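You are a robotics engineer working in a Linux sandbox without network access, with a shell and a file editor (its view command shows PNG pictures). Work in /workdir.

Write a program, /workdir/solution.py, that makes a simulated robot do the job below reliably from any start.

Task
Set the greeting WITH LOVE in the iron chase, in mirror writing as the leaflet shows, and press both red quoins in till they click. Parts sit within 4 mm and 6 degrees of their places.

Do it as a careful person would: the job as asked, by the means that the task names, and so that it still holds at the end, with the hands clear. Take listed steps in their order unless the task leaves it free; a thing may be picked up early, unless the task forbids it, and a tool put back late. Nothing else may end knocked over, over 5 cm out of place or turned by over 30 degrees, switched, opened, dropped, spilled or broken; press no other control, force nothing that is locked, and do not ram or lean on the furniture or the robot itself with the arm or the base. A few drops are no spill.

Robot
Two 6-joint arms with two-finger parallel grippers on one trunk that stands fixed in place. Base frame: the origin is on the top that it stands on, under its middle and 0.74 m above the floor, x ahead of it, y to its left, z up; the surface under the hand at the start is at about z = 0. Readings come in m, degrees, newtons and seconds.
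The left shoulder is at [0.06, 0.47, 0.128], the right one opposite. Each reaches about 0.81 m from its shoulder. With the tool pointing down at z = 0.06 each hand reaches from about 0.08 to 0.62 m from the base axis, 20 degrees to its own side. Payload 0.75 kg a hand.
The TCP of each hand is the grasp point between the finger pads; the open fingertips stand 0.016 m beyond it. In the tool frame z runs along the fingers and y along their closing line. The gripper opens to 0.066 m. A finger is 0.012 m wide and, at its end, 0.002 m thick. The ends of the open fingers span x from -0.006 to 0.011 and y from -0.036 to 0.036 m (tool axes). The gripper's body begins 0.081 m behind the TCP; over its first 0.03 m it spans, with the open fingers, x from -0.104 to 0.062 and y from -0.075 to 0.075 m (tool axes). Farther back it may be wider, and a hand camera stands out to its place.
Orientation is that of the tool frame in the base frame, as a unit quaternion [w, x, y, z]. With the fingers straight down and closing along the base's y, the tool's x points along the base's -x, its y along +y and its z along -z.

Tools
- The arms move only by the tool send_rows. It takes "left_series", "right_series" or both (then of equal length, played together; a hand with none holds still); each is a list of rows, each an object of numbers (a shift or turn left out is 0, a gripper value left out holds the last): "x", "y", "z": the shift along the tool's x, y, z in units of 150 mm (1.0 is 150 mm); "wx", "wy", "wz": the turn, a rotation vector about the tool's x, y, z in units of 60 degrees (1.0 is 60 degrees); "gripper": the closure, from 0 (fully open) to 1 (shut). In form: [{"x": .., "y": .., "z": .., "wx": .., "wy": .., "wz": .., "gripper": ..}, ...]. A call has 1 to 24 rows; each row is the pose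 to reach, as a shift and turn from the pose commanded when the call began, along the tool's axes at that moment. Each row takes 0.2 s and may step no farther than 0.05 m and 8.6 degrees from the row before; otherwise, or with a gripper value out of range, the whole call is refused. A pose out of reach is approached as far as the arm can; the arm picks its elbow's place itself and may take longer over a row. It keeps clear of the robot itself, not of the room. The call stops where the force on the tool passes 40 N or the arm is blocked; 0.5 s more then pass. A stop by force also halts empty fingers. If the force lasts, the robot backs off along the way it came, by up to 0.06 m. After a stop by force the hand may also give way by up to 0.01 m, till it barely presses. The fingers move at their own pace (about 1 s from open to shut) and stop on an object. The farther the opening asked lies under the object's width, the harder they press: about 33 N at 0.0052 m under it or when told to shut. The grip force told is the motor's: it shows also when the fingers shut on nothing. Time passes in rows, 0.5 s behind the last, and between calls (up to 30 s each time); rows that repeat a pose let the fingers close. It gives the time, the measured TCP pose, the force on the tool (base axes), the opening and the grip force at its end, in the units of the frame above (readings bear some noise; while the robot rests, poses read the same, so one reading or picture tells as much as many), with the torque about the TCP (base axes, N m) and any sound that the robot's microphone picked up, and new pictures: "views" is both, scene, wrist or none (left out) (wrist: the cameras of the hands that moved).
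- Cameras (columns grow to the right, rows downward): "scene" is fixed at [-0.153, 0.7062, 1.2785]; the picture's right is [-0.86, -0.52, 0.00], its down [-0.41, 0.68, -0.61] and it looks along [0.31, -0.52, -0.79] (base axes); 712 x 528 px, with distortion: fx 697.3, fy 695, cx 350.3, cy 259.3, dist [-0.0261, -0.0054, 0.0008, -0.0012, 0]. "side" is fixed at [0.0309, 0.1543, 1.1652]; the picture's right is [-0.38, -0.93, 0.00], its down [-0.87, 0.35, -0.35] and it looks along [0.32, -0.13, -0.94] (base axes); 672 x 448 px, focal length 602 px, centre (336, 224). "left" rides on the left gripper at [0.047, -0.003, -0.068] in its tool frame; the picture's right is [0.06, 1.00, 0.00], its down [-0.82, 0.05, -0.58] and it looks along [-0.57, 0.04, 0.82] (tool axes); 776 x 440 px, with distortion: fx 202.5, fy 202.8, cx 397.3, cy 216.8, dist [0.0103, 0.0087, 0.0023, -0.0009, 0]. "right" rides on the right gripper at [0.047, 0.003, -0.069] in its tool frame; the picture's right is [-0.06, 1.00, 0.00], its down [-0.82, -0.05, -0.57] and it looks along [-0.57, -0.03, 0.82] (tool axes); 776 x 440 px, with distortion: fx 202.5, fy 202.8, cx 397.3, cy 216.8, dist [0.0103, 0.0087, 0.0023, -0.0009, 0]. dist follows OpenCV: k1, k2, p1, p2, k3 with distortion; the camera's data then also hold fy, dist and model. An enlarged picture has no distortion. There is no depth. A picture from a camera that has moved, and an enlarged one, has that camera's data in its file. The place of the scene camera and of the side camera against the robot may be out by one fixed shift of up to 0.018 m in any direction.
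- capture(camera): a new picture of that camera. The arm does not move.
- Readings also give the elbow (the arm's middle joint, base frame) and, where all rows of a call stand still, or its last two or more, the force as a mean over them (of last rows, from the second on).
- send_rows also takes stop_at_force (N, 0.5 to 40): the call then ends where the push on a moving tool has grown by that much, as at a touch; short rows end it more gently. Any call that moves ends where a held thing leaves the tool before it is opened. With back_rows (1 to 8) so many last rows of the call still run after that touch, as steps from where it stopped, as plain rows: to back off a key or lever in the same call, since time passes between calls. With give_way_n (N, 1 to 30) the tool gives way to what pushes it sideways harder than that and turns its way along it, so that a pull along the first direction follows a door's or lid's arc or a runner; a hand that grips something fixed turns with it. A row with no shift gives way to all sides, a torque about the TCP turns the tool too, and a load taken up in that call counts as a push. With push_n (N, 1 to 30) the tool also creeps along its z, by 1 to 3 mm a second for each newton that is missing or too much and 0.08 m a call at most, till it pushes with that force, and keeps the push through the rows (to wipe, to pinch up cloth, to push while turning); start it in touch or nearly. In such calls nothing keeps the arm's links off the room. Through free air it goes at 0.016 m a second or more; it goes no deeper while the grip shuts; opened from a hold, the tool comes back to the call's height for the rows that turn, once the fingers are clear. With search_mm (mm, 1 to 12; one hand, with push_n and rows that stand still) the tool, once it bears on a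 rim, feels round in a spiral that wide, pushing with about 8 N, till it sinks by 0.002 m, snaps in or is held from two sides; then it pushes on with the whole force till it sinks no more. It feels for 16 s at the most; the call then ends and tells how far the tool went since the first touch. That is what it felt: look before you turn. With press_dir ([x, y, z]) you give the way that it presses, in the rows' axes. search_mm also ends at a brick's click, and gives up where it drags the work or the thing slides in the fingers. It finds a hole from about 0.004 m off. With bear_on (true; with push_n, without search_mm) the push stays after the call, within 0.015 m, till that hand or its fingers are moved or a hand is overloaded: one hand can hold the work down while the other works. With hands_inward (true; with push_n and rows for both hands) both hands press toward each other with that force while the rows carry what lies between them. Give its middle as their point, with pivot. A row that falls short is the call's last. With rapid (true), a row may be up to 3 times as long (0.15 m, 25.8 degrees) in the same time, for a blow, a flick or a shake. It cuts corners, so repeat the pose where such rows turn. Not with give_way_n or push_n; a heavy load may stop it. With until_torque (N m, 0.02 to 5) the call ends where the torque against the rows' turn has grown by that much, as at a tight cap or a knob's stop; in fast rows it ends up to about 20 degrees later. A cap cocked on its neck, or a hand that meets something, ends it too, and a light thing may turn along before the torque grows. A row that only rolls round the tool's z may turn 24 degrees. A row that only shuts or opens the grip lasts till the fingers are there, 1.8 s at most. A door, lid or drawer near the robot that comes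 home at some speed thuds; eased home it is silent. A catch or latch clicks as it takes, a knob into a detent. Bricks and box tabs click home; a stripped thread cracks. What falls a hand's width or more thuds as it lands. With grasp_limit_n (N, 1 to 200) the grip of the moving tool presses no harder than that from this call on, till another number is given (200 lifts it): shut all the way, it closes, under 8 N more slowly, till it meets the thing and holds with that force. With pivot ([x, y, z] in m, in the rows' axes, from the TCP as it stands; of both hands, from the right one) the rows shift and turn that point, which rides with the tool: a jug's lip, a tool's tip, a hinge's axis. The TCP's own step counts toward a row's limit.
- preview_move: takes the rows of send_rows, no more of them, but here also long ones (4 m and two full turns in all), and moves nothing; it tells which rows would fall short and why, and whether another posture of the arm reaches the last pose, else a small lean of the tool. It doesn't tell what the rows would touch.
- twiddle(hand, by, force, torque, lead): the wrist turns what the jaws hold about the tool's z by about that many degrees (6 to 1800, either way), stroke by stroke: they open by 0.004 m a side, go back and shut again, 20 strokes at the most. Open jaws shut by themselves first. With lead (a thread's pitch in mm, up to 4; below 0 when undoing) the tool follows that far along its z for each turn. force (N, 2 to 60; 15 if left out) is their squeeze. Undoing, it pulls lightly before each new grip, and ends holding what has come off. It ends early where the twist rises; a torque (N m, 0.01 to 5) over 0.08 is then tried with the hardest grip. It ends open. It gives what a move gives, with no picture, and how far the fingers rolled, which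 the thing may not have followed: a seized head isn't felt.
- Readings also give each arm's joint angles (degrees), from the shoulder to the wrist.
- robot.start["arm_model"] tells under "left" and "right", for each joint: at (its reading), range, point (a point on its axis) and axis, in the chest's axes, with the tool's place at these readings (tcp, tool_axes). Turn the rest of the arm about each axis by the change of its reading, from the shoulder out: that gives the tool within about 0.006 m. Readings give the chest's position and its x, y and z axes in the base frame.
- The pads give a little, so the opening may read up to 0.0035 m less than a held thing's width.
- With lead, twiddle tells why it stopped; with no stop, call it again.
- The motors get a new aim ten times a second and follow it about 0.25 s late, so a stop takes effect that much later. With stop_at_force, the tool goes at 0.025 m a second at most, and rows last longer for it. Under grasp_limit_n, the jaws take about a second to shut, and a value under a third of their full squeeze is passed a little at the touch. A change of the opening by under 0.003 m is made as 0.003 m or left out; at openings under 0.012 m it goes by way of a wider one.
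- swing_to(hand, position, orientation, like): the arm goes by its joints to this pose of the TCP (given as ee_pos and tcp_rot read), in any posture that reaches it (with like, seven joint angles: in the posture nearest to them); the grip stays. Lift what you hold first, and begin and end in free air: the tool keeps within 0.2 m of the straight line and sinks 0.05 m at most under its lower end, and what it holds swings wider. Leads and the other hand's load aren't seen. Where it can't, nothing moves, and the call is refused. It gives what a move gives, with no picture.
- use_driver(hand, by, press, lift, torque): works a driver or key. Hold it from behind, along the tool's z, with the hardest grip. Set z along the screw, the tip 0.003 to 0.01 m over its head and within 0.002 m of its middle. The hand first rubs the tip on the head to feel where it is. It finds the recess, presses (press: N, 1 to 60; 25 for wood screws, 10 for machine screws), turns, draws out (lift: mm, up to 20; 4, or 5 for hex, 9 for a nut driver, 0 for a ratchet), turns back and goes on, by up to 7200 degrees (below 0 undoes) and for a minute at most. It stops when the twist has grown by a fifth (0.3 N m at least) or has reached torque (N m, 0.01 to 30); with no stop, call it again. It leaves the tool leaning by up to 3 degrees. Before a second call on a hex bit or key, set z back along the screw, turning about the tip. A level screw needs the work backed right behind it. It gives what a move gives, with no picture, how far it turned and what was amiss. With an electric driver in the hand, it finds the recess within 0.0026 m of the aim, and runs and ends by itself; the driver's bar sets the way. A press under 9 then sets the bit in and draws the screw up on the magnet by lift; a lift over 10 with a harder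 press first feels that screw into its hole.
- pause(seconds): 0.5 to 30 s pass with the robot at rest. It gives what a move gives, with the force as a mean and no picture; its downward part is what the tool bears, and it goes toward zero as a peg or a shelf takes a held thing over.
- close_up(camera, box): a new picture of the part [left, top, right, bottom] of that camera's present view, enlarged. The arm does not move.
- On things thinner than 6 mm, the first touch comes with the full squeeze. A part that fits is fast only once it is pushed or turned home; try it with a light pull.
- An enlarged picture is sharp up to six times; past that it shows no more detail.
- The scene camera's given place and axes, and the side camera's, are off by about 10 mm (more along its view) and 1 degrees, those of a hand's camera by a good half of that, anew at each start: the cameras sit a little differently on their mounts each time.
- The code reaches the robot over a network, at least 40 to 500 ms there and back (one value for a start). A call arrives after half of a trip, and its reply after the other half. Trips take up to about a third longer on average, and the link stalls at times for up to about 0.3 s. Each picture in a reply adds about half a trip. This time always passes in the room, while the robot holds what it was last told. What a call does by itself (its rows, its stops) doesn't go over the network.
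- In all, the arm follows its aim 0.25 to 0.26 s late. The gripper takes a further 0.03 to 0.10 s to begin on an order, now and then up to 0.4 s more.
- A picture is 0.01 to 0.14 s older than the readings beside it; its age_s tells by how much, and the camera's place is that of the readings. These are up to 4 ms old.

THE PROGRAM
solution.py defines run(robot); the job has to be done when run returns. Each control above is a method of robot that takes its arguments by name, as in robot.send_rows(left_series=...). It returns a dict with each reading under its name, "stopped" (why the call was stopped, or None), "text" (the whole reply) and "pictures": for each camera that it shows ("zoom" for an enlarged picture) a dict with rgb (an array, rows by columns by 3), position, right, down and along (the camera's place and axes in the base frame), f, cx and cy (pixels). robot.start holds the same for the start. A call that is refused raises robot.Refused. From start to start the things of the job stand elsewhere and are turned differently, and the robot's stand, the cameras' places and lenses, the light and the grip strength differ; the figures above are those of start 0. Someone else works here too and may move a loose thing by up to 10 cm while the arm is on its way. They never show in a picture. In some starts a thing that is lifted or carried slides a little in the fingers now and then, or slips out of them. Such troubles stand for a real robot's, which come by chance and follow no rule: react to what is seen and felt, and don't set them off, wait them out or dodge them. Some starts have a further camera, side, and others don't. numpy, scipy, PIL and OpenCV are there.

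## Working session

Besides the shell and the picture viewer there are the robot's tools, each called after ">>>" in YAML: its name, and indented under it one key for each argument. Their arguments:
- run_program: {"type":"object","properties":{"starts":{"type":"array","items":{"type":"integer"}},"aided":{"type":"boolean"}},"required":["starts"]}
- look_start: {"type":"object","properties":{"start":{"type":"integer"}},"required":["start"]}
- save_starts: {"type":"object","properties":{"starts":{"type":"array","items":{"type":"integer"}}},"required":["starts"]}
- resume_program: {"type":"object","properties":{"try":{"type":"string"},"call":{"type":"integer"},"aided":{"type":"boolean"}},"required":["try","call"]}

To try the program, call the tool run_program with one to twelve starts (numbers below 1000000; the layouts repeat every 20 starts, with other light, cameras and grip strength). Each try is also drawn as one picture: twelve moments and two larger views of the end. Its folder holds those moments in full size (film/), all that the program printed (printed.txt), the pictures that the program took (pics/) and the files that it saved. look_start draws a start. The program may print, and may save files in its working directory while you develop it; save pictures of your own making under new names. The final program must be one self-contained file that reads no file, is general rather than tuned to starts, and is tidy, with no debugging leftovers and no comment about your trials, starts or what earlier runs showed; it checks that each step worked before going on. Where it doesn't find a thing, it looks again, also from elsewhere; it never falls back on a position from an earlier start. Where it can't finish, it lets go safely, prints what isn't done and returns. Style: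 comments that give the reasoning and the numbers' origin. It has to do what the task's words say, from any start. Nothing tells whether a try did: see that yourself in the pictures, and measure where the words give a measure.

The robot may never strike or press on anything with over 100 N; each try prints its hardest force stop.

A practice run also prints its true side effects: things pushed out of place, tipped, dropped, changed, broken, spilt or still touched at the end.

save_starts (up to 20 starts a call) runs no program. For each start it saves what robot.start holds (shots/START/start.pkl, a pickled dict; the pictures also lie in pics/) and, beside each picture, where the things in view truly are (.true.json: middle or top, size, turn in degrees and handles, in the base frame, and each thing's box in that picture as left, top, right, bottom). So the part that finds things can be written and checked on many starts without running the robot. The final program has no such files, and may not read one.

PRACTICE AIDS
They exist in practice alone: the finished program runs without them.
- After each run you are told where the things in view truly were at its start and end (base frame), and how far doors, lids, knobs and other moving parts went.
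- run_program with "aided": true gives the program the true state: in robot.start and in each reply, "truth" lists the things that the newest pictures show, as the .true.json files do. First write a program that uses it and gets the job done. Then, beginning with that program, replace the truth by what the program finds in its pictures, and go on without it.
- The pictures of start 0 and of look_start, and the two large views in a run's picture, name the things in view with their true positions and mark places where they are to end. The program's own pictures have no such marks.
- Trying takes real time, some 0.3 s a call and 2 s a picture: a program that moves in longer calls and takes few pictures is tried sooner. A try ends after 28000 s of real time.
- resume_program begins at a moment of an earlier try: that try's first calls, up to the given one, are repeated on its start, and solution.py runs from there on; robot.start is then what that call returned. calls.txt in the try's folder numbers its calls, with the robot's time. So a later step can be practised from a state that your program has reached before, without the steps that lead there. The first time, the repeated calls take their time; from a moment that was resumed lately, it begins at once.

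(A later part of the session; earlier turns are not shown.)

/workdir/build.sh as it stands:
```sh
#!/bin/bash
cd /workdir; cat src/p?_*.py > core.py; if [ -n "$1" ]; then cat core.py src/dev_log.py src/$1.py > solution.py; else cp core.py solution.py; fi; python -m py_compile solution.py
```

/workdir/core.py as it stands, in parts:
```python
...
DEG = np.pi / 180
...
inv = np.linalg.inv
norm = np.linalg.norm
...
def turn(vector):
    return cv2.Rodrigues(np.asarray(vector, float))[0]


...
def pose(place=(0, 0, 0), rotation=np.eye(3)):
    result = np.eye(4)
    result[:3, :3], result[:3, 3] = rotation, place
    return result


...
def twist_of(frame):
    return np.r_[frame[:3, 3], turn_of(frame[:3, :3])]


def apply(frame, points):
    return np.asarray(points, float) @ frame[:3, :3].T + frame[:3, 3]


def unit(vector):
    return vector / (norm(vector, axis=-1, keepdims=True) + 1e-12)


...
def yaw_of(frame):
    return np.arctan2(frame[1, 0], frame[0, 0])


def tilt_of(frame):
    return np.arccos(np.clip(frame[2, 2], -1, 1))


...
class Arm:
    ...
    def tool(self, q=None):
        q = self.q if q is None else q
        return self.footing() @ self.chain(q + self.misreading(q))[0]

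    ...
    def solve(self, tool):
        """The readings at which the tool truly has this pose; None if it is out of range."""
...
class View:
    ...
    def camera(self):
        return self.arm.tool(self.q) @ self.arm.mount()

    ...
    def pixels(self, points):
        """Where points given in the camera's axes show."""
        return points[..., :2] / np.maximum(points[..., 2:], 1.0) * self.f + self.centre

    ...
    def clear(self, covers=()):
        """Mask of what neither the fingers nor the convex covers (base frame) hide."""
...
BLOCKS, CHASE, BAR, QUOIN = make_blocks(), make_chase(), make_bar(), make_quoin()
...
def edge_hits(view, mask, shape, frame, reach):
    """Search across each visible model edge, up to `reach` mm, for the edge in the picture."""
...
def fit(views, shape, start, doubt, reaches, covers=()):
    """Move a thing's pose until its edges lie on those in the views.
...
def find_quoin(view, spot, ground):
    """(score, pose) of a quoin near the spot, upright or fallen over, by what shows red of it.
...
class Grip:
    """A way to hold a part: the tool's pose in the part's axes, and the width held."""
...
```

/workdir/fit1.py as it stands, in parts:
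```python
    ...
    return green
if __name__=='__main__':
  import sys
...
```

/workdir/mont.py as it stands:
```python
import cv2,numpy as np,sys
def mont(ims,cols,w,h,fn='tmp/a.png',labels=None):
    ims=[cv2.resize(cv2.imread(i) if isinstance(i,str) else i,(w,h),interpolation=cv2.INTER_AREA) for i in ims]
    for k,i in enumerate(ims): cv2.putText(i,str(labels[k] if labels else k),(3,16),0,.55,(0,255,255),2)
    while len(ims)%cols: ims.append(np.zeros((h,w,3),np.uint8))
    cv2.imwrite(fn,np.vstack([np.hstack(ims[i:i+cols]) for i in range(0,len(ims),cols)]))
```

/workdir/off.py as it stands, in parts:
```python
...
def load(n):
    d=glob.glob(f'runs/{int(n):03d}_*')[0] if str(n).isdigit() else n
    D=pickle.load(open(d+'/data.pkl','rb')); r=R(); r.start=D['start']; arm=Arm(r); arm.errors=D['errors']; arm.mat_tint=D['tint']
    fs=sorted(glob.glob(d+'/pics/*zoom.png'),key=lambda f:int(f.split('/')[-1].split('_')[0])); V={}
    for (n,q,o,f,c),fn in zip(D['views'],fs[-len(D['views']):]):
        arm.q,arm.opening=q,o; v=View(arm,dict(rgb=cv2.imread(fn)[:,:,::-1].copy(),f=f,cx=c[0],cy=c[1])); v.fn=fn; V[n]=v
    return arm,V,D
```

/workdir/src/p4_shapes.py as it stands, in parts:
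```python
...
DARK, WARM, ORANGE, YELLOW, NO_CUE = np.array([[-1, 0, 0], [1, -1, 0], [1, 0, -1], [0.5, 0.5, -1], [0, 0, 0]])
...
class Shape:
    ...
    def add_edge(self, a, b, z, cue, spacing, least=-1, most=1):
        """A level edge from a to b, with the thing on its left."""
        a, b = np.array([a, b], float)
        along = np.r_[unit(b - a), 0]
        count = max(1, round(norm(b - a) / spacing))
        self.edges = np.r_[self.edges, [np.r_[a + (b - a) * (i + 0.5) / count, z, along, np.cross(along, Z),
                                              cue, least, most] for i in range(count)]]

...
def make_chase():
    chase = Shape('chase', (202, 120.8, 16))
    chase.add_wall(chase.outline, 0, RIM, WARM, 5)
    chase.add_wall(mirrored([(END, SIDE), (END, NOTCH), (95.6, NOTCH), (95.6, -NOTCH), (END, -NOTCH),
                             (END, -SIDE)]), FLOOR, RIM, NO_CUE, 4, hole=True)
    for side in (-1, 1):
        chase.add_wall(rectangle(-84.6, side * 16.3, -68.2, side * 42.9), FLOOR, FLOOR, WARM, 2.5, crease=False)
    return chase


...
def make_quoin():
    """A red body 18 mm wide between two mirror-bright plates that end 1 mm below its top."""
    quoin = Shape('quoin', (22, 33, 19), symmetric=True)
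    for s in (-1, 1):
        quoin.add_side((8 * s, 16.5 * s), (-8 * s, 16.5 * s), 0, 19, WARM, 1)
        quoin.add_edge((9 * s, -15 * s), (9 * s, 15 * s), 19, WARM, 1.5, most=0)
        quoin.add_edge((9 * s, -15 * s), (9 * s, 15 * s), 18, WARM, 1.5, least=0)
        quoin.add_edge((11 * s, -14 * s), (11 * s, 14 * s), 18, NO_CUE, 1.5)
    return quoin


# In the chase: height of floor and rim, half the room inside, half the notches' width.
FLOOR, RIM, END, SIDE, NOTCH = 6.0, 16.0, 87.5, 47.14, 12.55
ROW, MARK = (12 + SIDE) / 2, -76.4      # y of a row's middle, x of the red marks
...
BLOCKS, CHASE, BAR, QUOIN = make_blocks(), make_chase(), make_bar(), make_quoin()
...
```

```bash
cd /workdir; cat runs/014_start2/log.txt | cut -c1-330 | sed 's/ chase \[0.35.*//' | grep -v "score"
```

```text
[35] explored [('L', 0.99), ('F', 0.98), ('V', 0.98), ('H', 0.97), ('hexagon', 0.95), ('bar', 0.89), ('quoin', 0.95), ('O', 0.98), ('W', 0.98), ('T', 0.97), ('E', 0.99), ('K', 0.97), ('N', 0.98), ('quoin', 0.87), ('heart', 0.97), ('I', 0.97), ('quoin', 0.93)]
[38] bar fit 0.91 0.9
[41] take bar (2, 0, 0) 33.0 0.92 [ 0.15 -0.03 -0.14  0.05 -0.01  0.01]
[41]    truth in chase [  0. 135.  14.] yaw 0.0 tilt 0 mine [  0.9  134.92  12.66] 180 0
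[47] gripped 22.6 24.0 [-0.37 -1.53 -0.36 -0.13  0.    0.16]
[51] held 0.79 [-0.   -0.31 -0.51  0.23  0.03 -0.04]
[51] chase [-0.57 -0.48  0.22  0.22 -0.23 -0.04]
[51]    truth in chase [-4.  2. 47.] yaw 180.0 tilt 15 mine [-3.27  2.79 46.47] 0 14
[55] in [ 0.77 -0.17  0.73  0.43 -0.11  0.37] [1.5, 0.4, -0.8] 
[60] bar fit 0.92 0.76
[60] check bar True [ 0.78 -0.18  2.46 -0.28  0.21  0.01]
[60]    truth in chase [ 0.  0. 13.] yaw 180.0 tilt 0 mine [ 0.8  -0.15 13.96] 180 0
[65] take W (0, 15, 0) 48.0 0.97 [0.93 0.31 0.39 0.22 0.22 0.07]
[65]    truth in chase [  3. 185.  12.] yaw -71.0 tilt 0 mine [  3.75 184.5   10.66] -71 1
[71] gripped 32.8 34.0 [ 0.51  1.19  0.42  0.15  0.11 -0.2 ]
[76] held 0.95 [ 1.71  0.11 -0.43 -0.54 -0.19 -0.04]
[76] chase [ 0.72 -1.42  0.2  -0.14  0.15  0.2 ]
[76]    truth in chase [65. 30. 54.] yaw 0.0 tilt 10 mine [64.98 30.6  54.68] 0 10
[82] in [-4.29  0.11  1.65  0.02  0.29  0.04] [-0.9, -1.8, -0.6] 
[83] slid [-0.86 -0.06  1.95  0.04  0.28 -0.09] [0.8, 5.4, -0.9]
[87] check W True [-0.26 -0.02  1.54 -0.64 -0.2  -0.15]
[87]    truth in chase [67. 29. 19.] yaw 0.0 tilt 0 mine [67.2  29.67 19.04] 0 0
[97] take I (1, 30, 0) 30.0 0.94 [-2.44  2.25  0.84  3.37  2.67 -0.12]
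[97]    truth in chase [262. 236.   3.] yaw 259.0 tilt 0 mine [264.4 235.7   2.7] 259 3
[103] gripped 14.8 16.0 [ 0.07 -0.28 -1.79  0.07 -0.12 -0.03]
[115] take I (0, 0, 0) 48.0 0.95 [ 0.24  0.16 -0.19  0.65 -1.36  0.07]
[115]    truth in chase [  2. 118.  12.] yaw 89.0 tilt 0 mine [  2.73 119.12  11.5 ] 89 0
[120] gripped 32.8 34.0 [ 0.04  0.46 -1.97  0.02  0.15  0.02]
[123] held 0.93 [ 1.26 -0.34  1.01  0.09 -4.59 -0.2 ]
[123] chase [-0.36  0.24  0.51  0.2  -0.09  0.06]
[123]    truth in chase [35. 31. 55.] yaw 179.0 tilt 10 mine [36.02 31.26 56.61] -2 11
[128] in [-4.8   0.03  2.69  0.1   0.2  -0.2 ] [0.6, -0.1, 3.7] 
[129] slid [ 0.58 -0.11  2.86 -0.14  0.22 -0.08] [-5.2, 0.8, 0.2]
[133] check I True [-0.76 -0.53  1.63 -0.59 -1.53 -0.04]
[133]    truth in chase [38. 29. 19.] yaw 180.0 tilt 0 mine [38.43 29.16 19.12] 0 2
[138] take T (0, 0, 0) 43.0 0.97 [-0.06  0.25 -0.15 -0.52  0.31 -0.07]
[138]    truth in chase [-75. -92.  12.] yaw 9.0 tilt 0 mine [-75.31 -90.53  13.32] 9 1
[141] gripped 32.8 34.0 [-1.87  0.69  1.43  0.21  0.29  0.09]
[144] held 0.95 [ 0.57  0.48 -1.12  0.05  1.19  0.14]
[144] chase [-0.52 -0.32 -0.43 -0.16  0.02  0.2 ]
[144]    truth in chase [11. 27. 57.] yaw 0.0 tilt 11 mine [13.12 27.64 56.45] 0 10
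[150] in [-4.68  0.1   1.02  0.03  0.19 -0.02] [-0.6, -1.1, 0.4] 
[151] slid [ 1.    0.34  1.3   0.01  0.15 -0.17] [-0.7, 3.4, -1.3]
[155] check T True [-0.01 -0.49  1.04 -0.2  -0.26 -0.13]
[155]    truth in chase [16. 29. 19.] yaw 0.0 tilt 0 mine [16.94 29.12 18.53] 0 0
[160] take H (0, 0, 0) 48.0 0.94 [-0.77  0.51  0.9   0.16  2.02  0.21]
[160]    truth in chase [ -29. -164.    8.] yaw 189.0 tilt 17 mine [ -29.37 -163.69    9.43] 189 17
[164] gripped 32.8 34.0 [-0.28 -0.32  0.21  0.03  0.12 -0.25]
[167] held 0.92 [-0.11  0.13  0.28  1.6   2.21  0.31]
[167] chase [ 0.39 -0.15 -0.14 -0.04 -0.32 -0.07]
[167]    truth in chase [-16.  26.  53.] yaw 180.0 tilt 13 mine [-16.13  26.53  53.37] 1 12
[173] in [-3.54 -0.86  1.41 -0.1  -0.18  0.09] [-2.5, -3.6, 1.6] 
[174] slid [ 0.05 -0.98  1.4  -0.33  0.02  0.34] [2.6, 6.5, -1.3]
[178] check H True [-0.77 -0.6   0.59 -0.85  1.1  -0.09]
[178]    truth in chase [-13.  29.  19.] yaw 180.0 tilt 0 mine [-13.55  29.14  18.09] 0 1
[182] take hexagon (2, 0, 0) 48.0 0.94 [-0.12  0.1   0.14  0.81  0.64 -0.01]
[182]    truth in chase [269.  85.  12.] yaw 262.0 tilt 0 mine [269.12  82.97   9.23] 262 0
[188] gripped 32.8 34.0 [ 0.18 -1.18 -0.56  0.09  0.18  0.06]
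[192] held 0.87 [ 0.69 -0.21  0.21  0.24 -0.14 -0.3 ]
[192] chase [ 0.44 -0.24  0.55 -0.01  0.05 -0.07]
[192]    truth in chase [-51.  31.  58.] yaw 0.0 tilt 11 mine [-50.3   31.26  58.02] 0 11
[198] in [-3.67 -0.32  1.75  0.28 -0.2   0.23] [0.2, -2.7, 1.6] 
[199] slid [ 0.1  -0.25  1.55 -0.06 -0.14  0.1 ] [2.9, 7.6, -0.7]
[203] check hexagon True [-0.63 -0.48  1.92 -1.21  0.19  0.12]
[203]    truth in chase [-46.  29.  19.] yaw 0.0 tilt 0 mine [-46.09  29.34  19.42] 0 1
[212] take heart (2, 45, 0) 48.0 0.97 [-0.75 -0.18 -0.38  0.67  0.52  0.32]
[212]    truth in chase [-299.   18.    7.] yaw 188.0 tilt 20 mine [-298.78   19.89    7.71] 188 20
[215] gripped 32.8 34.0 [ 1.9  -0.34 -0.59  0.11 -0.08 -0.05]
[227] take heart (0, 0, 0) 48.0 0.98 [ 0.85 -0.31 -0.34 -1.41 -0.69 -0.09]
[227]    truth in chase [219.  50.  12.] yaw 149.0 tilt 0 mine [218.5   48.6    9.46] 149 0
[233] gripped 32.8 34.0 [-0.02 -1.79  1.53  0.01  0.06  0.19]
[237] held 0.95 [ 0.74  0.27 -0.29  0.33  0.82 -0.18]
[237] chase [-0.6  -0.34 -0.55 -0.17  0.28  0.04]
[237]    truth in chase [ 69. -30.  55.] yaw 0.0 tilt 10 mine [ 70.23 -29.45  54.56] -1 9
[243] in [-4.51  0.85  1.63  0.01  0.19 -0.08] [0.0, 0.6, 5.9] 
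[244] slid [ 0.53  0.51  2.11 -0.17  0.07  0.01] [-0.4, 2.3, -0.5]
[248] check heart True [-0.49  0.29  1.58 -0.12 -0.19 -0.26]
[248]    truth in chase [ 72. -29.  19.] yaw 0.0 tilt 0 mine [ 71.97 -29.26  19.08] 0 0
[254] take L (0, 0, 0) 48.0 0.96 [0.34 0.55 0.35 0.86 0.21 0.1 ]
[254]    truth in chase [177. -55.  12.] yaw -54.0 tilt 0 mine [176.75 -55.19  12.56] -54 1
[260] gripped 32.8 34.0 [-1.43 -0.09  0.12 -0.09  0.2  -0.07]
[263] held 0.92 [ 0.01 -0.01 -0.69  0.05  1.35  0.4 ]
[263] chase [-0.28  0.23  0.6  -0.24  0.14  0.03]
[263]    truth in chase [ 42. -33.  55.] yaw 0.0 tilt 11 mine [ 43.09 -32.84  54.77] 0 10
[267] in [-4.94  0.99  1.08  0.06  0.25 -0.06] [-0.6, 0.6, 2.9] 
[268] slid [ 0.14  0.14  1.34 -0.22  0.13 -0.05] [-1.6, 4.2, -0.8]
[272] check L True [-0.83  0.3   0.5  -0.53 -0.28 -0.65]
[272]    truth in chase [ 44. -29.  19.] yaw -1.0 tilt 0 mine [ 44.61 -29.17  18.  ] -1 1
[277] take O (0, 0, 0) 48.0 0.96 [ 0.04  0.35  0.24 -0.01  0.07  0.01]
[277]    truth in chase [-141.  -43.   12.] yaw 35.0 tilt 0 mine [-141.13  -42.26   11.69] 215 0
[283] gripped 32.8 34.0 [ 1.05 -1.44 -1.5  -0.02 -0.16  0.03]
[286] held 0.94 [ 0.03 -0.24 -0.4   0.17 -0.68 -0.01]
[286] chase [-0.88  0.35  0.04  0.03 -0.18  0.18]
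[286]    truth in chase [ 11. -31.  57.] yaw 0.0 tilt 10 mine [ 11.21 -31.53  57.67] 0 10
[292] in [-4.88  0.57  1.48 -0.08  0.41 -0.05] [-1.0, 1.0, 4.6] 
[293] slid [ 0.1  -0.14  1.62  0.04  0.29 -0.25] [-2.5, 1.5, -2.2]
[297] check O True [-0.04  0.13  1.37 -0.01 -0.08 -0.12]
[297]    truth in chase [ 15. -29.  19.] yaw 0.0 tilt 0 mine [ 15.45 -29.44  18.87] 0 1
[301] take V (0, 0, 0) 48.0 0.96 [ 0.07 -0.34  0.4  -1.56 -0.45 -0.09]
[301]    truth in chase [ 117. -100.   12.] yaw 108.0 tilt 0 mine [ 117.43 -100.26   11.23] 108 0
[307] gripped 32.8 34.0 [-0.08  0.48  0.82  0.11 -0.21 -0.05]
[311] held 0.95 [-0.74  0.25 -0.31 -0.08  0.85  0.11]
[311] chase [1.69 0.47 0.08 0.12 0.32 0.01]
[311]    truth in chase [-25. -31.  58.] yaw 0.0 tilt 10 mine [-25.69 -30.65  58.06] 0 10
[315] in [-3.11  0.61  1.36  0.08  0.27 -0.19] [-0.8, 0.5, 4.4] 
[316] slid [ 0.3   0.26  1.41 -0.16  0.11  0.  ] [0.2, 4.9, -1.0]
[320] check V True [-0.86  0.33  2.48 -0.83 -0.63 -0.07]
[320]    truth in chase [-19. -29.  19.] yaw 0.0 tilt 0 mine [-19.98 -29.08  19.98] 0 1
[326] take E (0, 0, 0) 48.0 0.95 [ 0.13  0.44  0.08  0.48  0.23 -0.05]
[326]    truth in chase [-184. -127.   12.] yaw 270.0 tilt 0 mine [-184.95 -126.29   12.9 ] -90 0
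[332] gripped 32.8 34.0 [-0.6   0.18 -0.8   0.29  0.04  0.06]
[337] held 0.89 [ 0.25  0.43 -0.29  0.39  0.72 -0.05]
[337] chase [ 0.24  0.6   0.57 -0.21 -0.08  0.12]
[337]    truth in chase [-52. -33.  54.] yaw 0.0 tilt 10 mine [-52.45 -33.24  54.65] 0 10
[343] in [-3.83  0.43  1.4  -0.03  0.32  0.05] [0.7, 1.8, 6.0] 
[344] slid [-0.2  -0.32  1.68  0.01  0.08  0.01] [0.8, 5.0, -1.9]
[348] check E True [-1.47 -0.26  2.02 -0.07 -0.14 -0.05]
[348]    truth in chase [-49. -30.  19.] yaw 0.0 tilt 0 mine [-50.5  -29.82  19.52] 0 1
[354] take quoin (0, 0, 0) 47.0 1.0 [-0.42  0.02 -0.13 -1.07  0.36  0.31]
[354]    truth in chase [262. 177.  10.] yaw 77.0 tilt 0 mine [261.87 174.83  10.25] 257 1
[360] gripped 32.4 33.0 [ 0.12  0.1  -0.88  0.01  0.15  0.06]
[363] held 0.85 [ 0.18 -0.    0.06  0.03 -3.36 -0.02]
[363] chase [-0.89 -0.07  0.22  0.13 -0.11  0.03]
[363]    truth in chase [-76.  30.  53.] yaw 0.0 tilt 11 mine [-74.65  30.33  53.95] 0 10
[369] in [ 1.91 -0.73  5.65  0.14 -0.02  0.24] [-3.0, -5.1, 5.1] 
[373] check quoin True [ 0.36 -1.11  8.03  0.38  3.22 -0.67]
[373]    truth in chase [-76.  29.  23.] yaw 0.0 tilt 16 mine [-74.1   28.39  23.51] -1 3
[380] press 2 [-73.02  27.06  32.33] [2.9, 2.4, 1.3]
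[381] press 6 [-71.89  26.9   31.82] [-1.8, -2.1, 2.4]
[382] press 10 [-68.1   26.64  29.3 ] [-1.6, -3.1, 3.1]
[383] press 15 [-66.67  26.01  28.16] [-4.5, -5.5, 9.2]
[384] press 20 [-66.6   26.07  27.84] [-6.8, -8.2, 14.4]
[385] press 25 [-65.52  26.18  26.93] [-4.4, -5.3, 18.0]
[386] press 30 [-65.42  26.18  26.76] [-2.0, -3.0, 24.3]
[387] press 35 [-65.32  26.18  26.76] [-6.7, -8.1, 27.0]
[391] check quoin True [ 2.48 -1.42  8.31 -0.46  8.31 -0.17]
[391]    truth in chase [-77.  29.  20.] yaw 0.0 tilt 35 mine [-71.15  28.22  23.71] 0 8
[402] take quoin (0, 0, 0) 47.0 0.98 [-0.33  0.35  0.58 -0.41 -0.17  0.16]
[402]    truth in chase [186. 128.  10.] yaw 10.0 tilt 0 mine [185.76 125.88  10.68] 190 2
[408] gripped 32.4 33.0 [-1.03  0.63 -0.39  0.1   0.12  0.01]
[411] held 0.68 [ 0.1  -0.19 -0.67  0.29 -2.38  0.23]
[411] chase [-1.07 -0.45  0.36  0.   -0.28 -0.03]
[411]    truth in chase [-73. -31.  51.] yaw 0.0 tilt 10 mine [-72.95 -30.73  51.45] 1 10
[417] in [0.07 0.76 2.23 0.06 0.24 0.14] [-3.0, -1.8, 4.1] 
[421] check quoin True [-0.85  0.67  4.19  0.25  4.04  0.96]
[421]    truth in chase [-76. -29.  18.] yaw 1.0 tilt 0 mine [-75.18 -28.94  19.66] 1 4
[467] TROUBLE quoin not found
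[508] TROUBLE quoin not found
[556] TROUBLE quoin not found
[597] TROUBLE quoin not found
```

```bash
cd /workdir; python - <<'E'
from off import *
arm,V,D=load(14); K=[354,363,373,391,411,421]
mont([np.uint8(np.clip(cv2.imread(V[n].fn)*1.4,0,255)) for n in K],2,900,510,labels=K)
E
```

```text
(no output)
```

View /workdir/tmp/a.png

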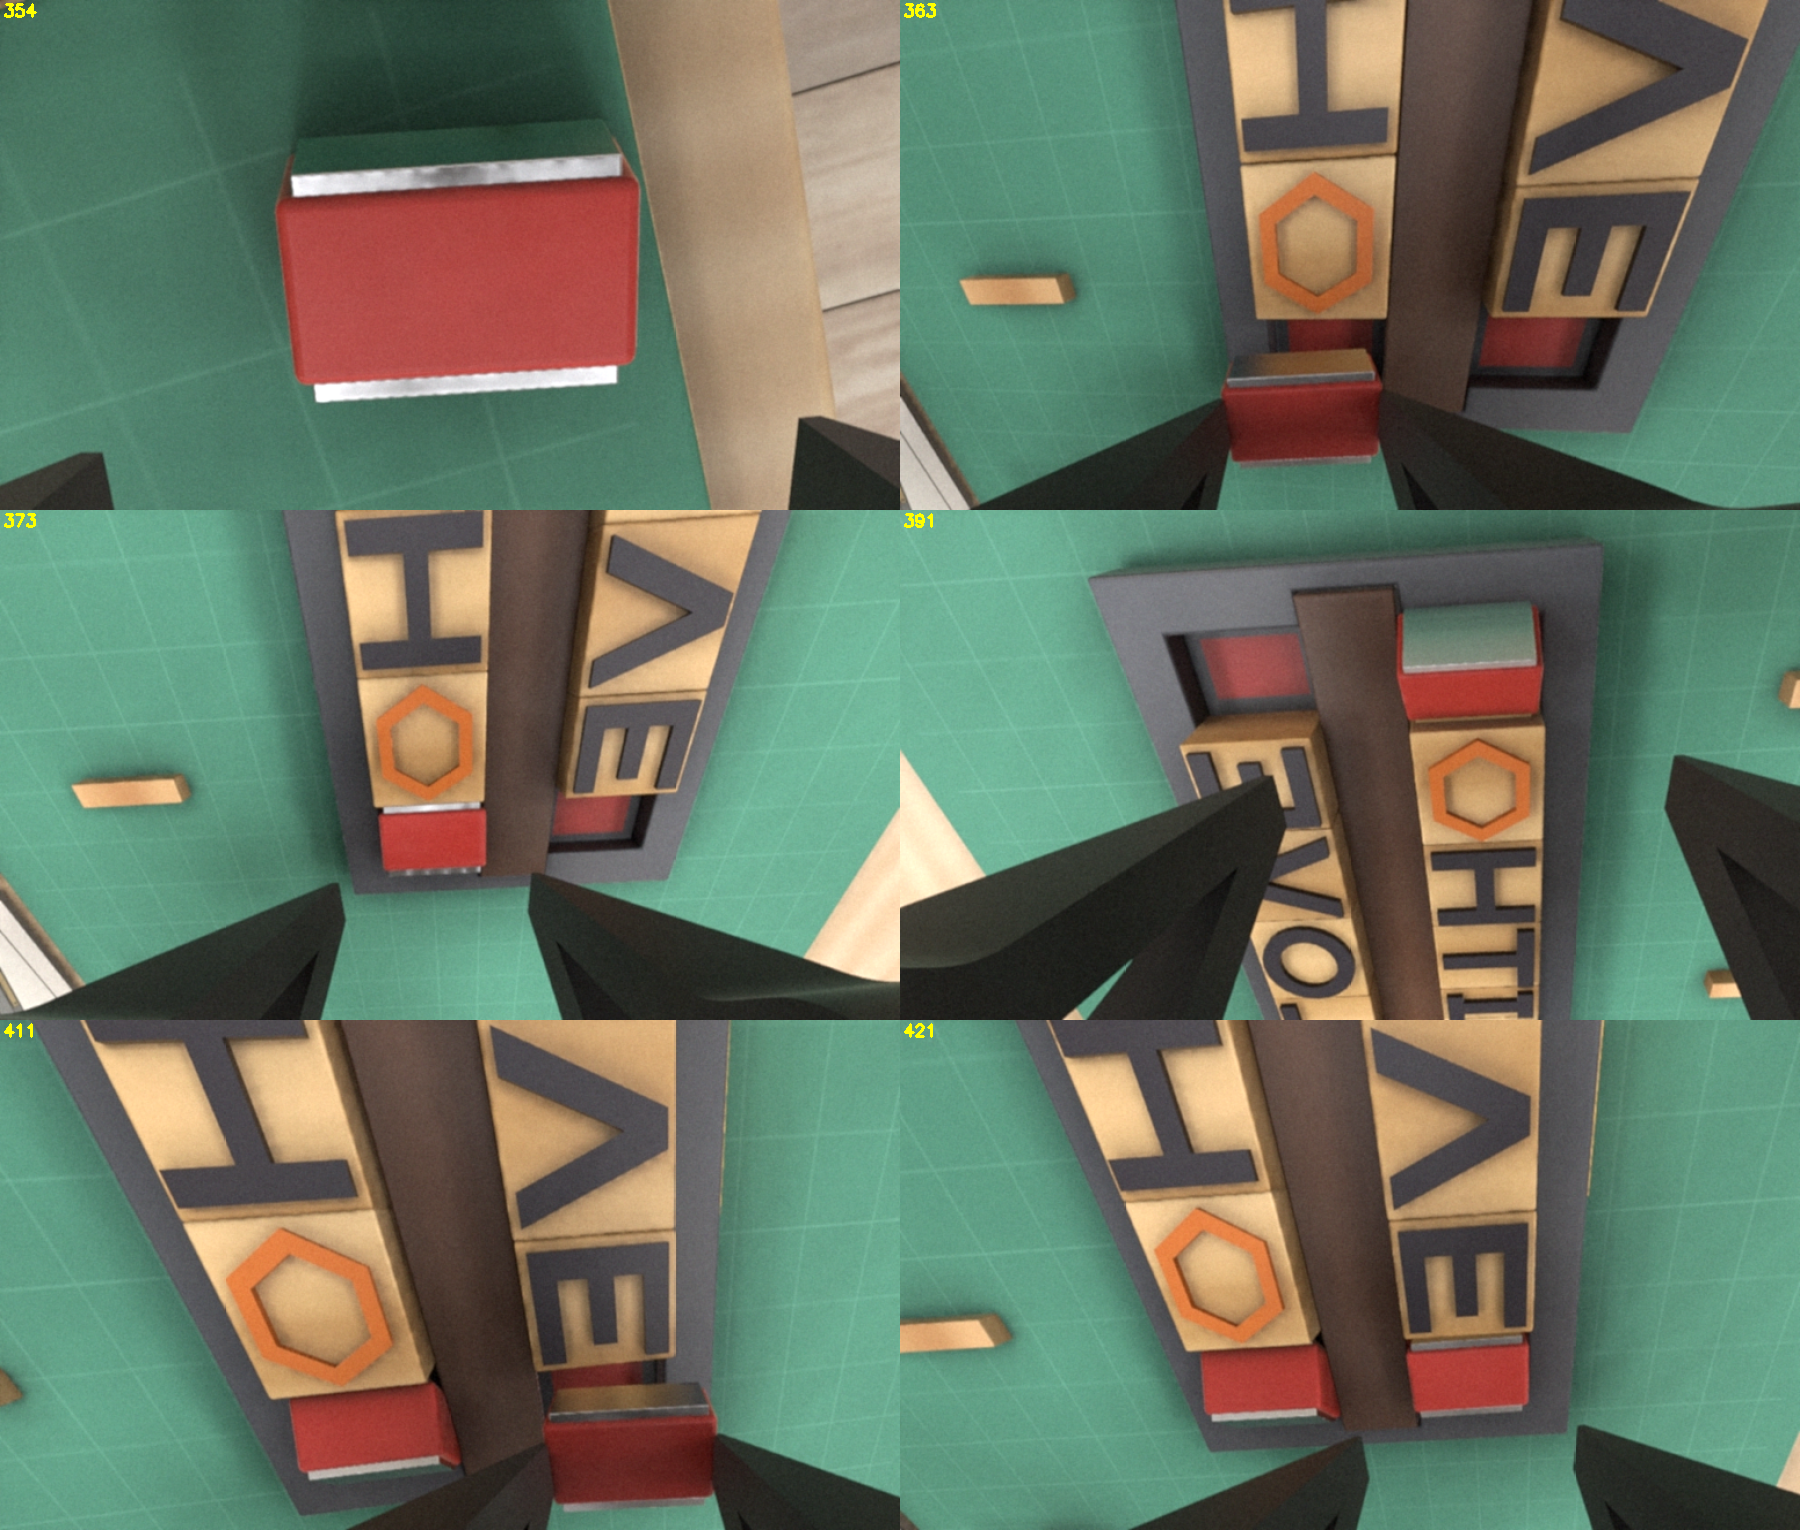

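```bash
cd /workdir; cat > ref.py <<'E'
from off import *
from collections import defaultdict
def regress(shape,obs,key):
    rows=defaultdict(list)
    for v,f,cov in obs:
        h=edge_hits(v,v.clear(cov),shape,f,.8)
        if h is None: continue
        pts,nor,tar,sc,_=h; M=inv(v.camera())@f; p0=v.pixels(apply(M,pts)); miss=(tar-(p0*nor).sum(1))*sc
        for p,n,m,q in zip(pts,nor,miss,p0):
            e=shape.edges[np.argmin(norm(shape.edges[:,:3]-p,axis=1))]
            a=((v.pixels(apply(M,p+.1*e[6:9]))-q)@n)*sc*10; b=((v.pixels(apply(M,p+.1*Z))-q)@n)*sc*10
            rows[key(e)].append((a,b,m))
    for k in sorted(rows):
        r=np.array(rows[k]); w=np.ones(len(r))
        for _ in range(8):
            x=np.linalg.solve(r[:,:2].T*w@r[:,:2]+.3*np.eye(2),r[:,:2].T*w@r[:,2]); w=1/(1+((r[:,2]-r[:,:2]@x)/.2)**2)
        print(k,len(r),'out %.2f up %.2f  mad %.2f'%(*x,np.median(np.abs(r[:,2]-r[:,:2]@x))))
def key(e):
    ax=int(abs(e[7])>.5); return ('xy'[ax],round(float(abs(e[ax])),1),float(e[2]))
if __name__=='__main__':
    obs=[]
    for n in (12,13,14):
        arm,V,D=load(n)
        for k in list(V)[7:17]:
            v=V[k]; f,sh,_=fit([v],CHASE,D['chase'],(4,4,4,.02,.02,.02),(3,1.4,.8,.5)); obs.append((v,f,()))
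    regress(CHASE,obs,key)
E
python ref.py
```

```text
('x', 68.2, 6.0) 547 out 0.07 up 0.21  mad 0.09
('x', 84.6, 6.0) 488 out -0.21 up 0.56  mad 0.08
('x', 87.5, 6.0) 751 out 0.58 up 1.63  mad 0.13
('x', 87.5, 16.0) 728 out -0.49 up -1.27  mad 0.12
('x', 95.6, 6.0) 231 out 0.36 up 1.23  mad 0.12
('x', 95.6, 16.0) 233 out -0.36 up -1.13  mad 0.09
('x', 101.0, 16.0) 869 out 0.04 up -0.21  mad 0.15
('y', 12.6, 6.0) 96 out 0.08 up 0.25  mad 0.32
('y', 12.6, 16.0) 117 out 0.04 up -0.13  mad 0.21
('y', 16.3, 6.0) 312 out 0.11 up 0.77  mad 0.10
('y', 42.9, 6.0) 330 out -0.21 up 0.72  mad 0.15
('y', 47.1, 6.0) 1594 out -0.02 up -0.06  mad 0.16
('y', 47.1, 16.0) 2107 out 0.01 up -0.19  mad 0.15
('y', 60.4, 0.0) 307 out 0.06 up 0.41  mad 0.23
('y', 60.4, 16.0) 1486 out 0.06 up -0.04  mad 0.17
```

```bash
cd /workdir; sed -i 's/FLOOR, RIM, END, SIDE, NOTCH = 6.0,/FLOOR, RIM, END, SIDE, NOTCH = 7.0,/; s/rectangle(-84.6, side \* 16.3, -68.2, side \* 42.9)/rectangle(-84.5, side * 16.3, -68.3, side * 42.7)/' src/p4_shapes.py; ./build.sh; python ref.py; python - <<'E'
from ref import *
arm,V,D=load(14); obs=[]; ims=[]
print([n for n in V if n>345][:14])
for n in V:
    v=V[n]
    if n in (363,411): 
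        g=arm.tool(v.q)@inv(Grip(QUOIN,0,0,0).tool); f,sh,_=fit([v],QUOIN,g,(3,2,3,.01,.01,.02),(3,2,1.6,1,.6)); obs.append((v,f,())); print(n,sh,twist_of(inv(g)@f)/U); ims.append((v,f))
    elif n<=402:
        for P in ((526,-479,25),(477,-402,25)):
            P=np.array(P,float); c=apply(inv(v.camera()),P); px=v.pixels(c)
            if n>360 and P[0]>500: continue
            if c[2]>0 and 40<px[0]<730 and 40<px[1]<400 and c[2]/v.f<.5:
                sc,g=find_quoin(v,P,9)
                if sc>.85 and tilt_of(g)<.5:
                    g2=pose(g[:3,3],turn(yaw_of(g)*Z)); f,sh,_=fit([v],QUOIN,g2,(3,3,3,.003,.003,.1),(3,2,1.6,1,.6)); obs.append((v,f,())); print(n,sc,sh,tilt_of(g)/DEG,f[:3,3]); ims.append((v,f))
regress(QUOIN,obs,key)
out=[]
for v,f in ims[-8:]:
    c=v.pixels(apply(inv(v.camera())@f,QUOIN.middle)); r=26*v.f/apply(inv(v.camera())@f,QUOIN.middle)[2]; k=220/r
    im=cv2.warpAffine(v.rgb[:,:,::-1],np.array([[k,0,220-k*c[0]],[0,k,220-k*c[1]]]),(440,440),flags=cv2.INTER_CUBIC); im=np.uint8(np.clip(im*1.4,0,255))
    M=inv(v.camera())@f; e=QUOIN.edges; fc=(unit(inv(M)[:3,3]-e[:,:3])*e[:,6:9]).sum(1); e=e[(fc>e[:,12])&(fc<=e[:,13])]
    for p in (v.pixels(apply(M,e[:,:3]))-c)*k+220: cv2.circle(im,tuple((p*16).astype(int)),18,(0,255,255),-1,cv2.LINE_AA,4)
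    out.append(im)
mont(out,4,440,440)
E
```

```text
('x', 68.3, 7.0) 547 out 0.19 up 0.00  mad 0.08
('x', 84.5, 7.0) 488 out -0.20 up 0.33  mad 0.07
('x', 87.5, 7.0) 739 out 0.38 up 0.76  mad 0.11
('x', 87.5, 16.0) 728 out -0.25 up -0.52  mad 0.11
('x', 95.6, 7.0) 235 out 0.39 up 0.75  mad 0.10
('x', 95.6, 16.0) 233 out -0.16 up -0.48  mad 0.06
('x', 101.0, 16.0) 868 out -0.07 up 0.24  mad 0.14
('y', 12.6, 7.0) 94 out 0.18 up 0.37  mad 0.24
('y', 12.6, 16.0) 116 out 0.09 up 0.14  mad 0.13
('y', 16.3, 7.0) 267 out 0.15 up 0.34  mad 0.10
('y', 42.7, 7.0) 285 out -0.14 up 0.40  mad 0.10
('y', 47.1, 7.0) 1573 out 0.10 up 0.01  mad 0.25
('y', 47.1, 16.0) 2111 out -0.01 up -0.17  mad 0.15
('y', 60.4, 0.0) 298 out 0.02 up 0.48  mad 0.17
('y', 60.4, 16.0) 1491 out 0.07 up 0.11  mad 0.15
[348, 350, 354, 363, 373, 391, 394, 397, 399, 402, 411, 421, 423, 426]
89 0.9798682 1.0 1.9512601552642517 [ 526.24 -477.1     9.41]
180 0.9494161 0.9285714285714286 1.3301038386526498 [ 477.11 -400.73    7.83]
350 0.9760836 1.0 2.7542145230201003 [ 526.39 -476.95    9.93]
354 0.9720887 0.990909090909091 1.225381287101488 [ 526.51 -477.36    9.26]
363 0.7692307692307693 [ 2.13 -0.   -2.95 -0.    0.15 -0.01]
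399 0.9614442 1.0 2.2894260422755406 [ 477.2  -401.41   10.02]
402 0.97463787 0.8818181818181818 1.8993546472234437 [ 477.05 -401.69    9.53]
411 0.6835443037974683 [ 0.02  0.33 -1.63 -0.02  0.01  0.13]
('x', 9.0, 18.0) 140 out 0.02 up 0.19  mad 0.03
('x', 9.0, 19.0) 180 out -0.10 up -0.25  mad 0.08
('x', 11.0, 18.0) 302 out -0.01 up 0.16  mad 0.06
('y', 16.5, 0.0) 32 out 0.09 up 0.36  mad 0.05
('y', 16.5, 19.0) 177 out 0.06 up 0.02  mad 0.05
```

View /workdir/tmp/a.png

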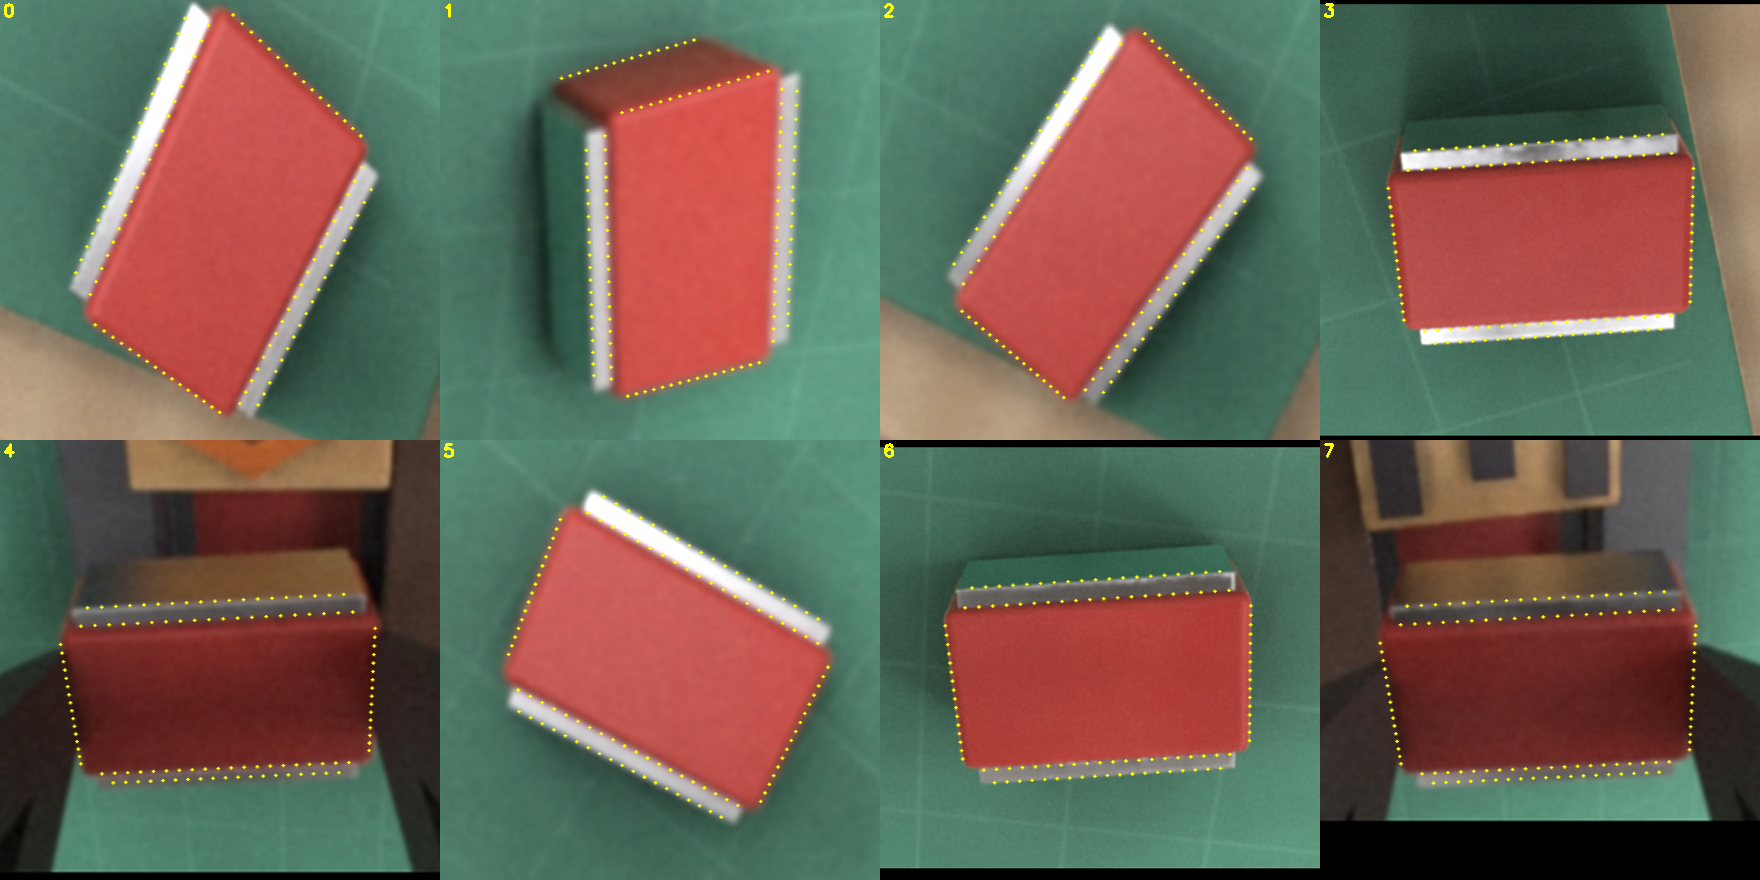

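```bash
cd /workdir; python - <<'E'
s=open('src/p4_shapes.py').read()
s=s.replace('''        quoin.add_edge((11 * s, -14 * s), (11 * s, 14 * s), 18, NO_CUE, 1.5)
''','''        quoin.add_edge((11 * s, -14 * s), (11 * s, 14 * s), 18, NO_CUE, 1.5)
        quoin.add_edge((11 * s, -14 * s), (11 * s, 14 * s), 1, NO_CUE, 1.5, least=0.15)
''')
open('src/p4_shapes.py','w').write(s)
E
./build.sh; python - <<'E'
from ref import *
arm,V,D=load(14); obs=[]
for n,P in ((89,(526,-479,25)),(180,(477,-402,25)),(350,(526,-479,25)),(354,(526,-479,25)),(399,(477,-402,25)),(402,(477,-402,25))):
    v=V[n]; sc,g=find_quoin(v,np.array(P,float),9); g2=pose(g[:3,3],turn(yaw_of(g)*Z)); f,sh,_=fit([v],QUOIN,g2,(3,3,3,.003,.003,.1),(3,2,1.6,1,.6)); obs.append((v,f,())); print(n,sh,twist_of(inv(f)@g)/U)
for n in (363,411):
    v=V[n]; g=arm.tool(v.q)@inv(Grip(QUOIN,0,0,0).tool); f,sh,_=fit([v],QUOIN,g,(3,1.5,1,.02,.06,.02),(3,2,1.6,1,.6)); print(n,sh,twist_of(inv(g)@f)/U)
regress(QUOIN,obs,key)
E
```

```text
89 0.7636363636363637 [ 1.14 -0.32  1.01 -0.96 -9.44 -0.08]
180 0.8137931034482758 [-0.88 -0.01  0.13 -0.24  2.28 -0.26]
350 0.7818181818181819 [  1.86  -0.24   1.46  -0.67 -11.79  -0.07]
354 0.9302325581395349 [-1.34 -0.08  0.74 -0.25  3.28 -0.  ]
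399 1.0 [-0.56  0.13 -0.65  1.45  1.75  0.  ]
402 0.7751937984496124 [-1.56  0.32  0.84  1.2   3.88  0.3 ]
363 0.7422680412371134 [-0.25  0.   -0.43 -0.05  3.54  0.01]
411 0.7070707070707071 [-1.61  0.11 -0.34 -0.13  2.76  0.19]
('x', 9.0, 18.0) 80 out -0.07 up -0.19  mad 0.05
('x', 9.0, 19.0) 140 out -0.01 up -0.58  mad 0.04
('x', 11.0, 1.0) 52 out -0.61 up 0.12  mad 0.15
('x', 11.0, 18.0) 225 out -0.04 up 0.13  mad 0.05
('y', 16.5, 0.0) 32 out 0.10 up 0.32  mad 0.04
('y', 16.5, 19.0) 175 out 0.06 up -0.01  mad 0.04
```

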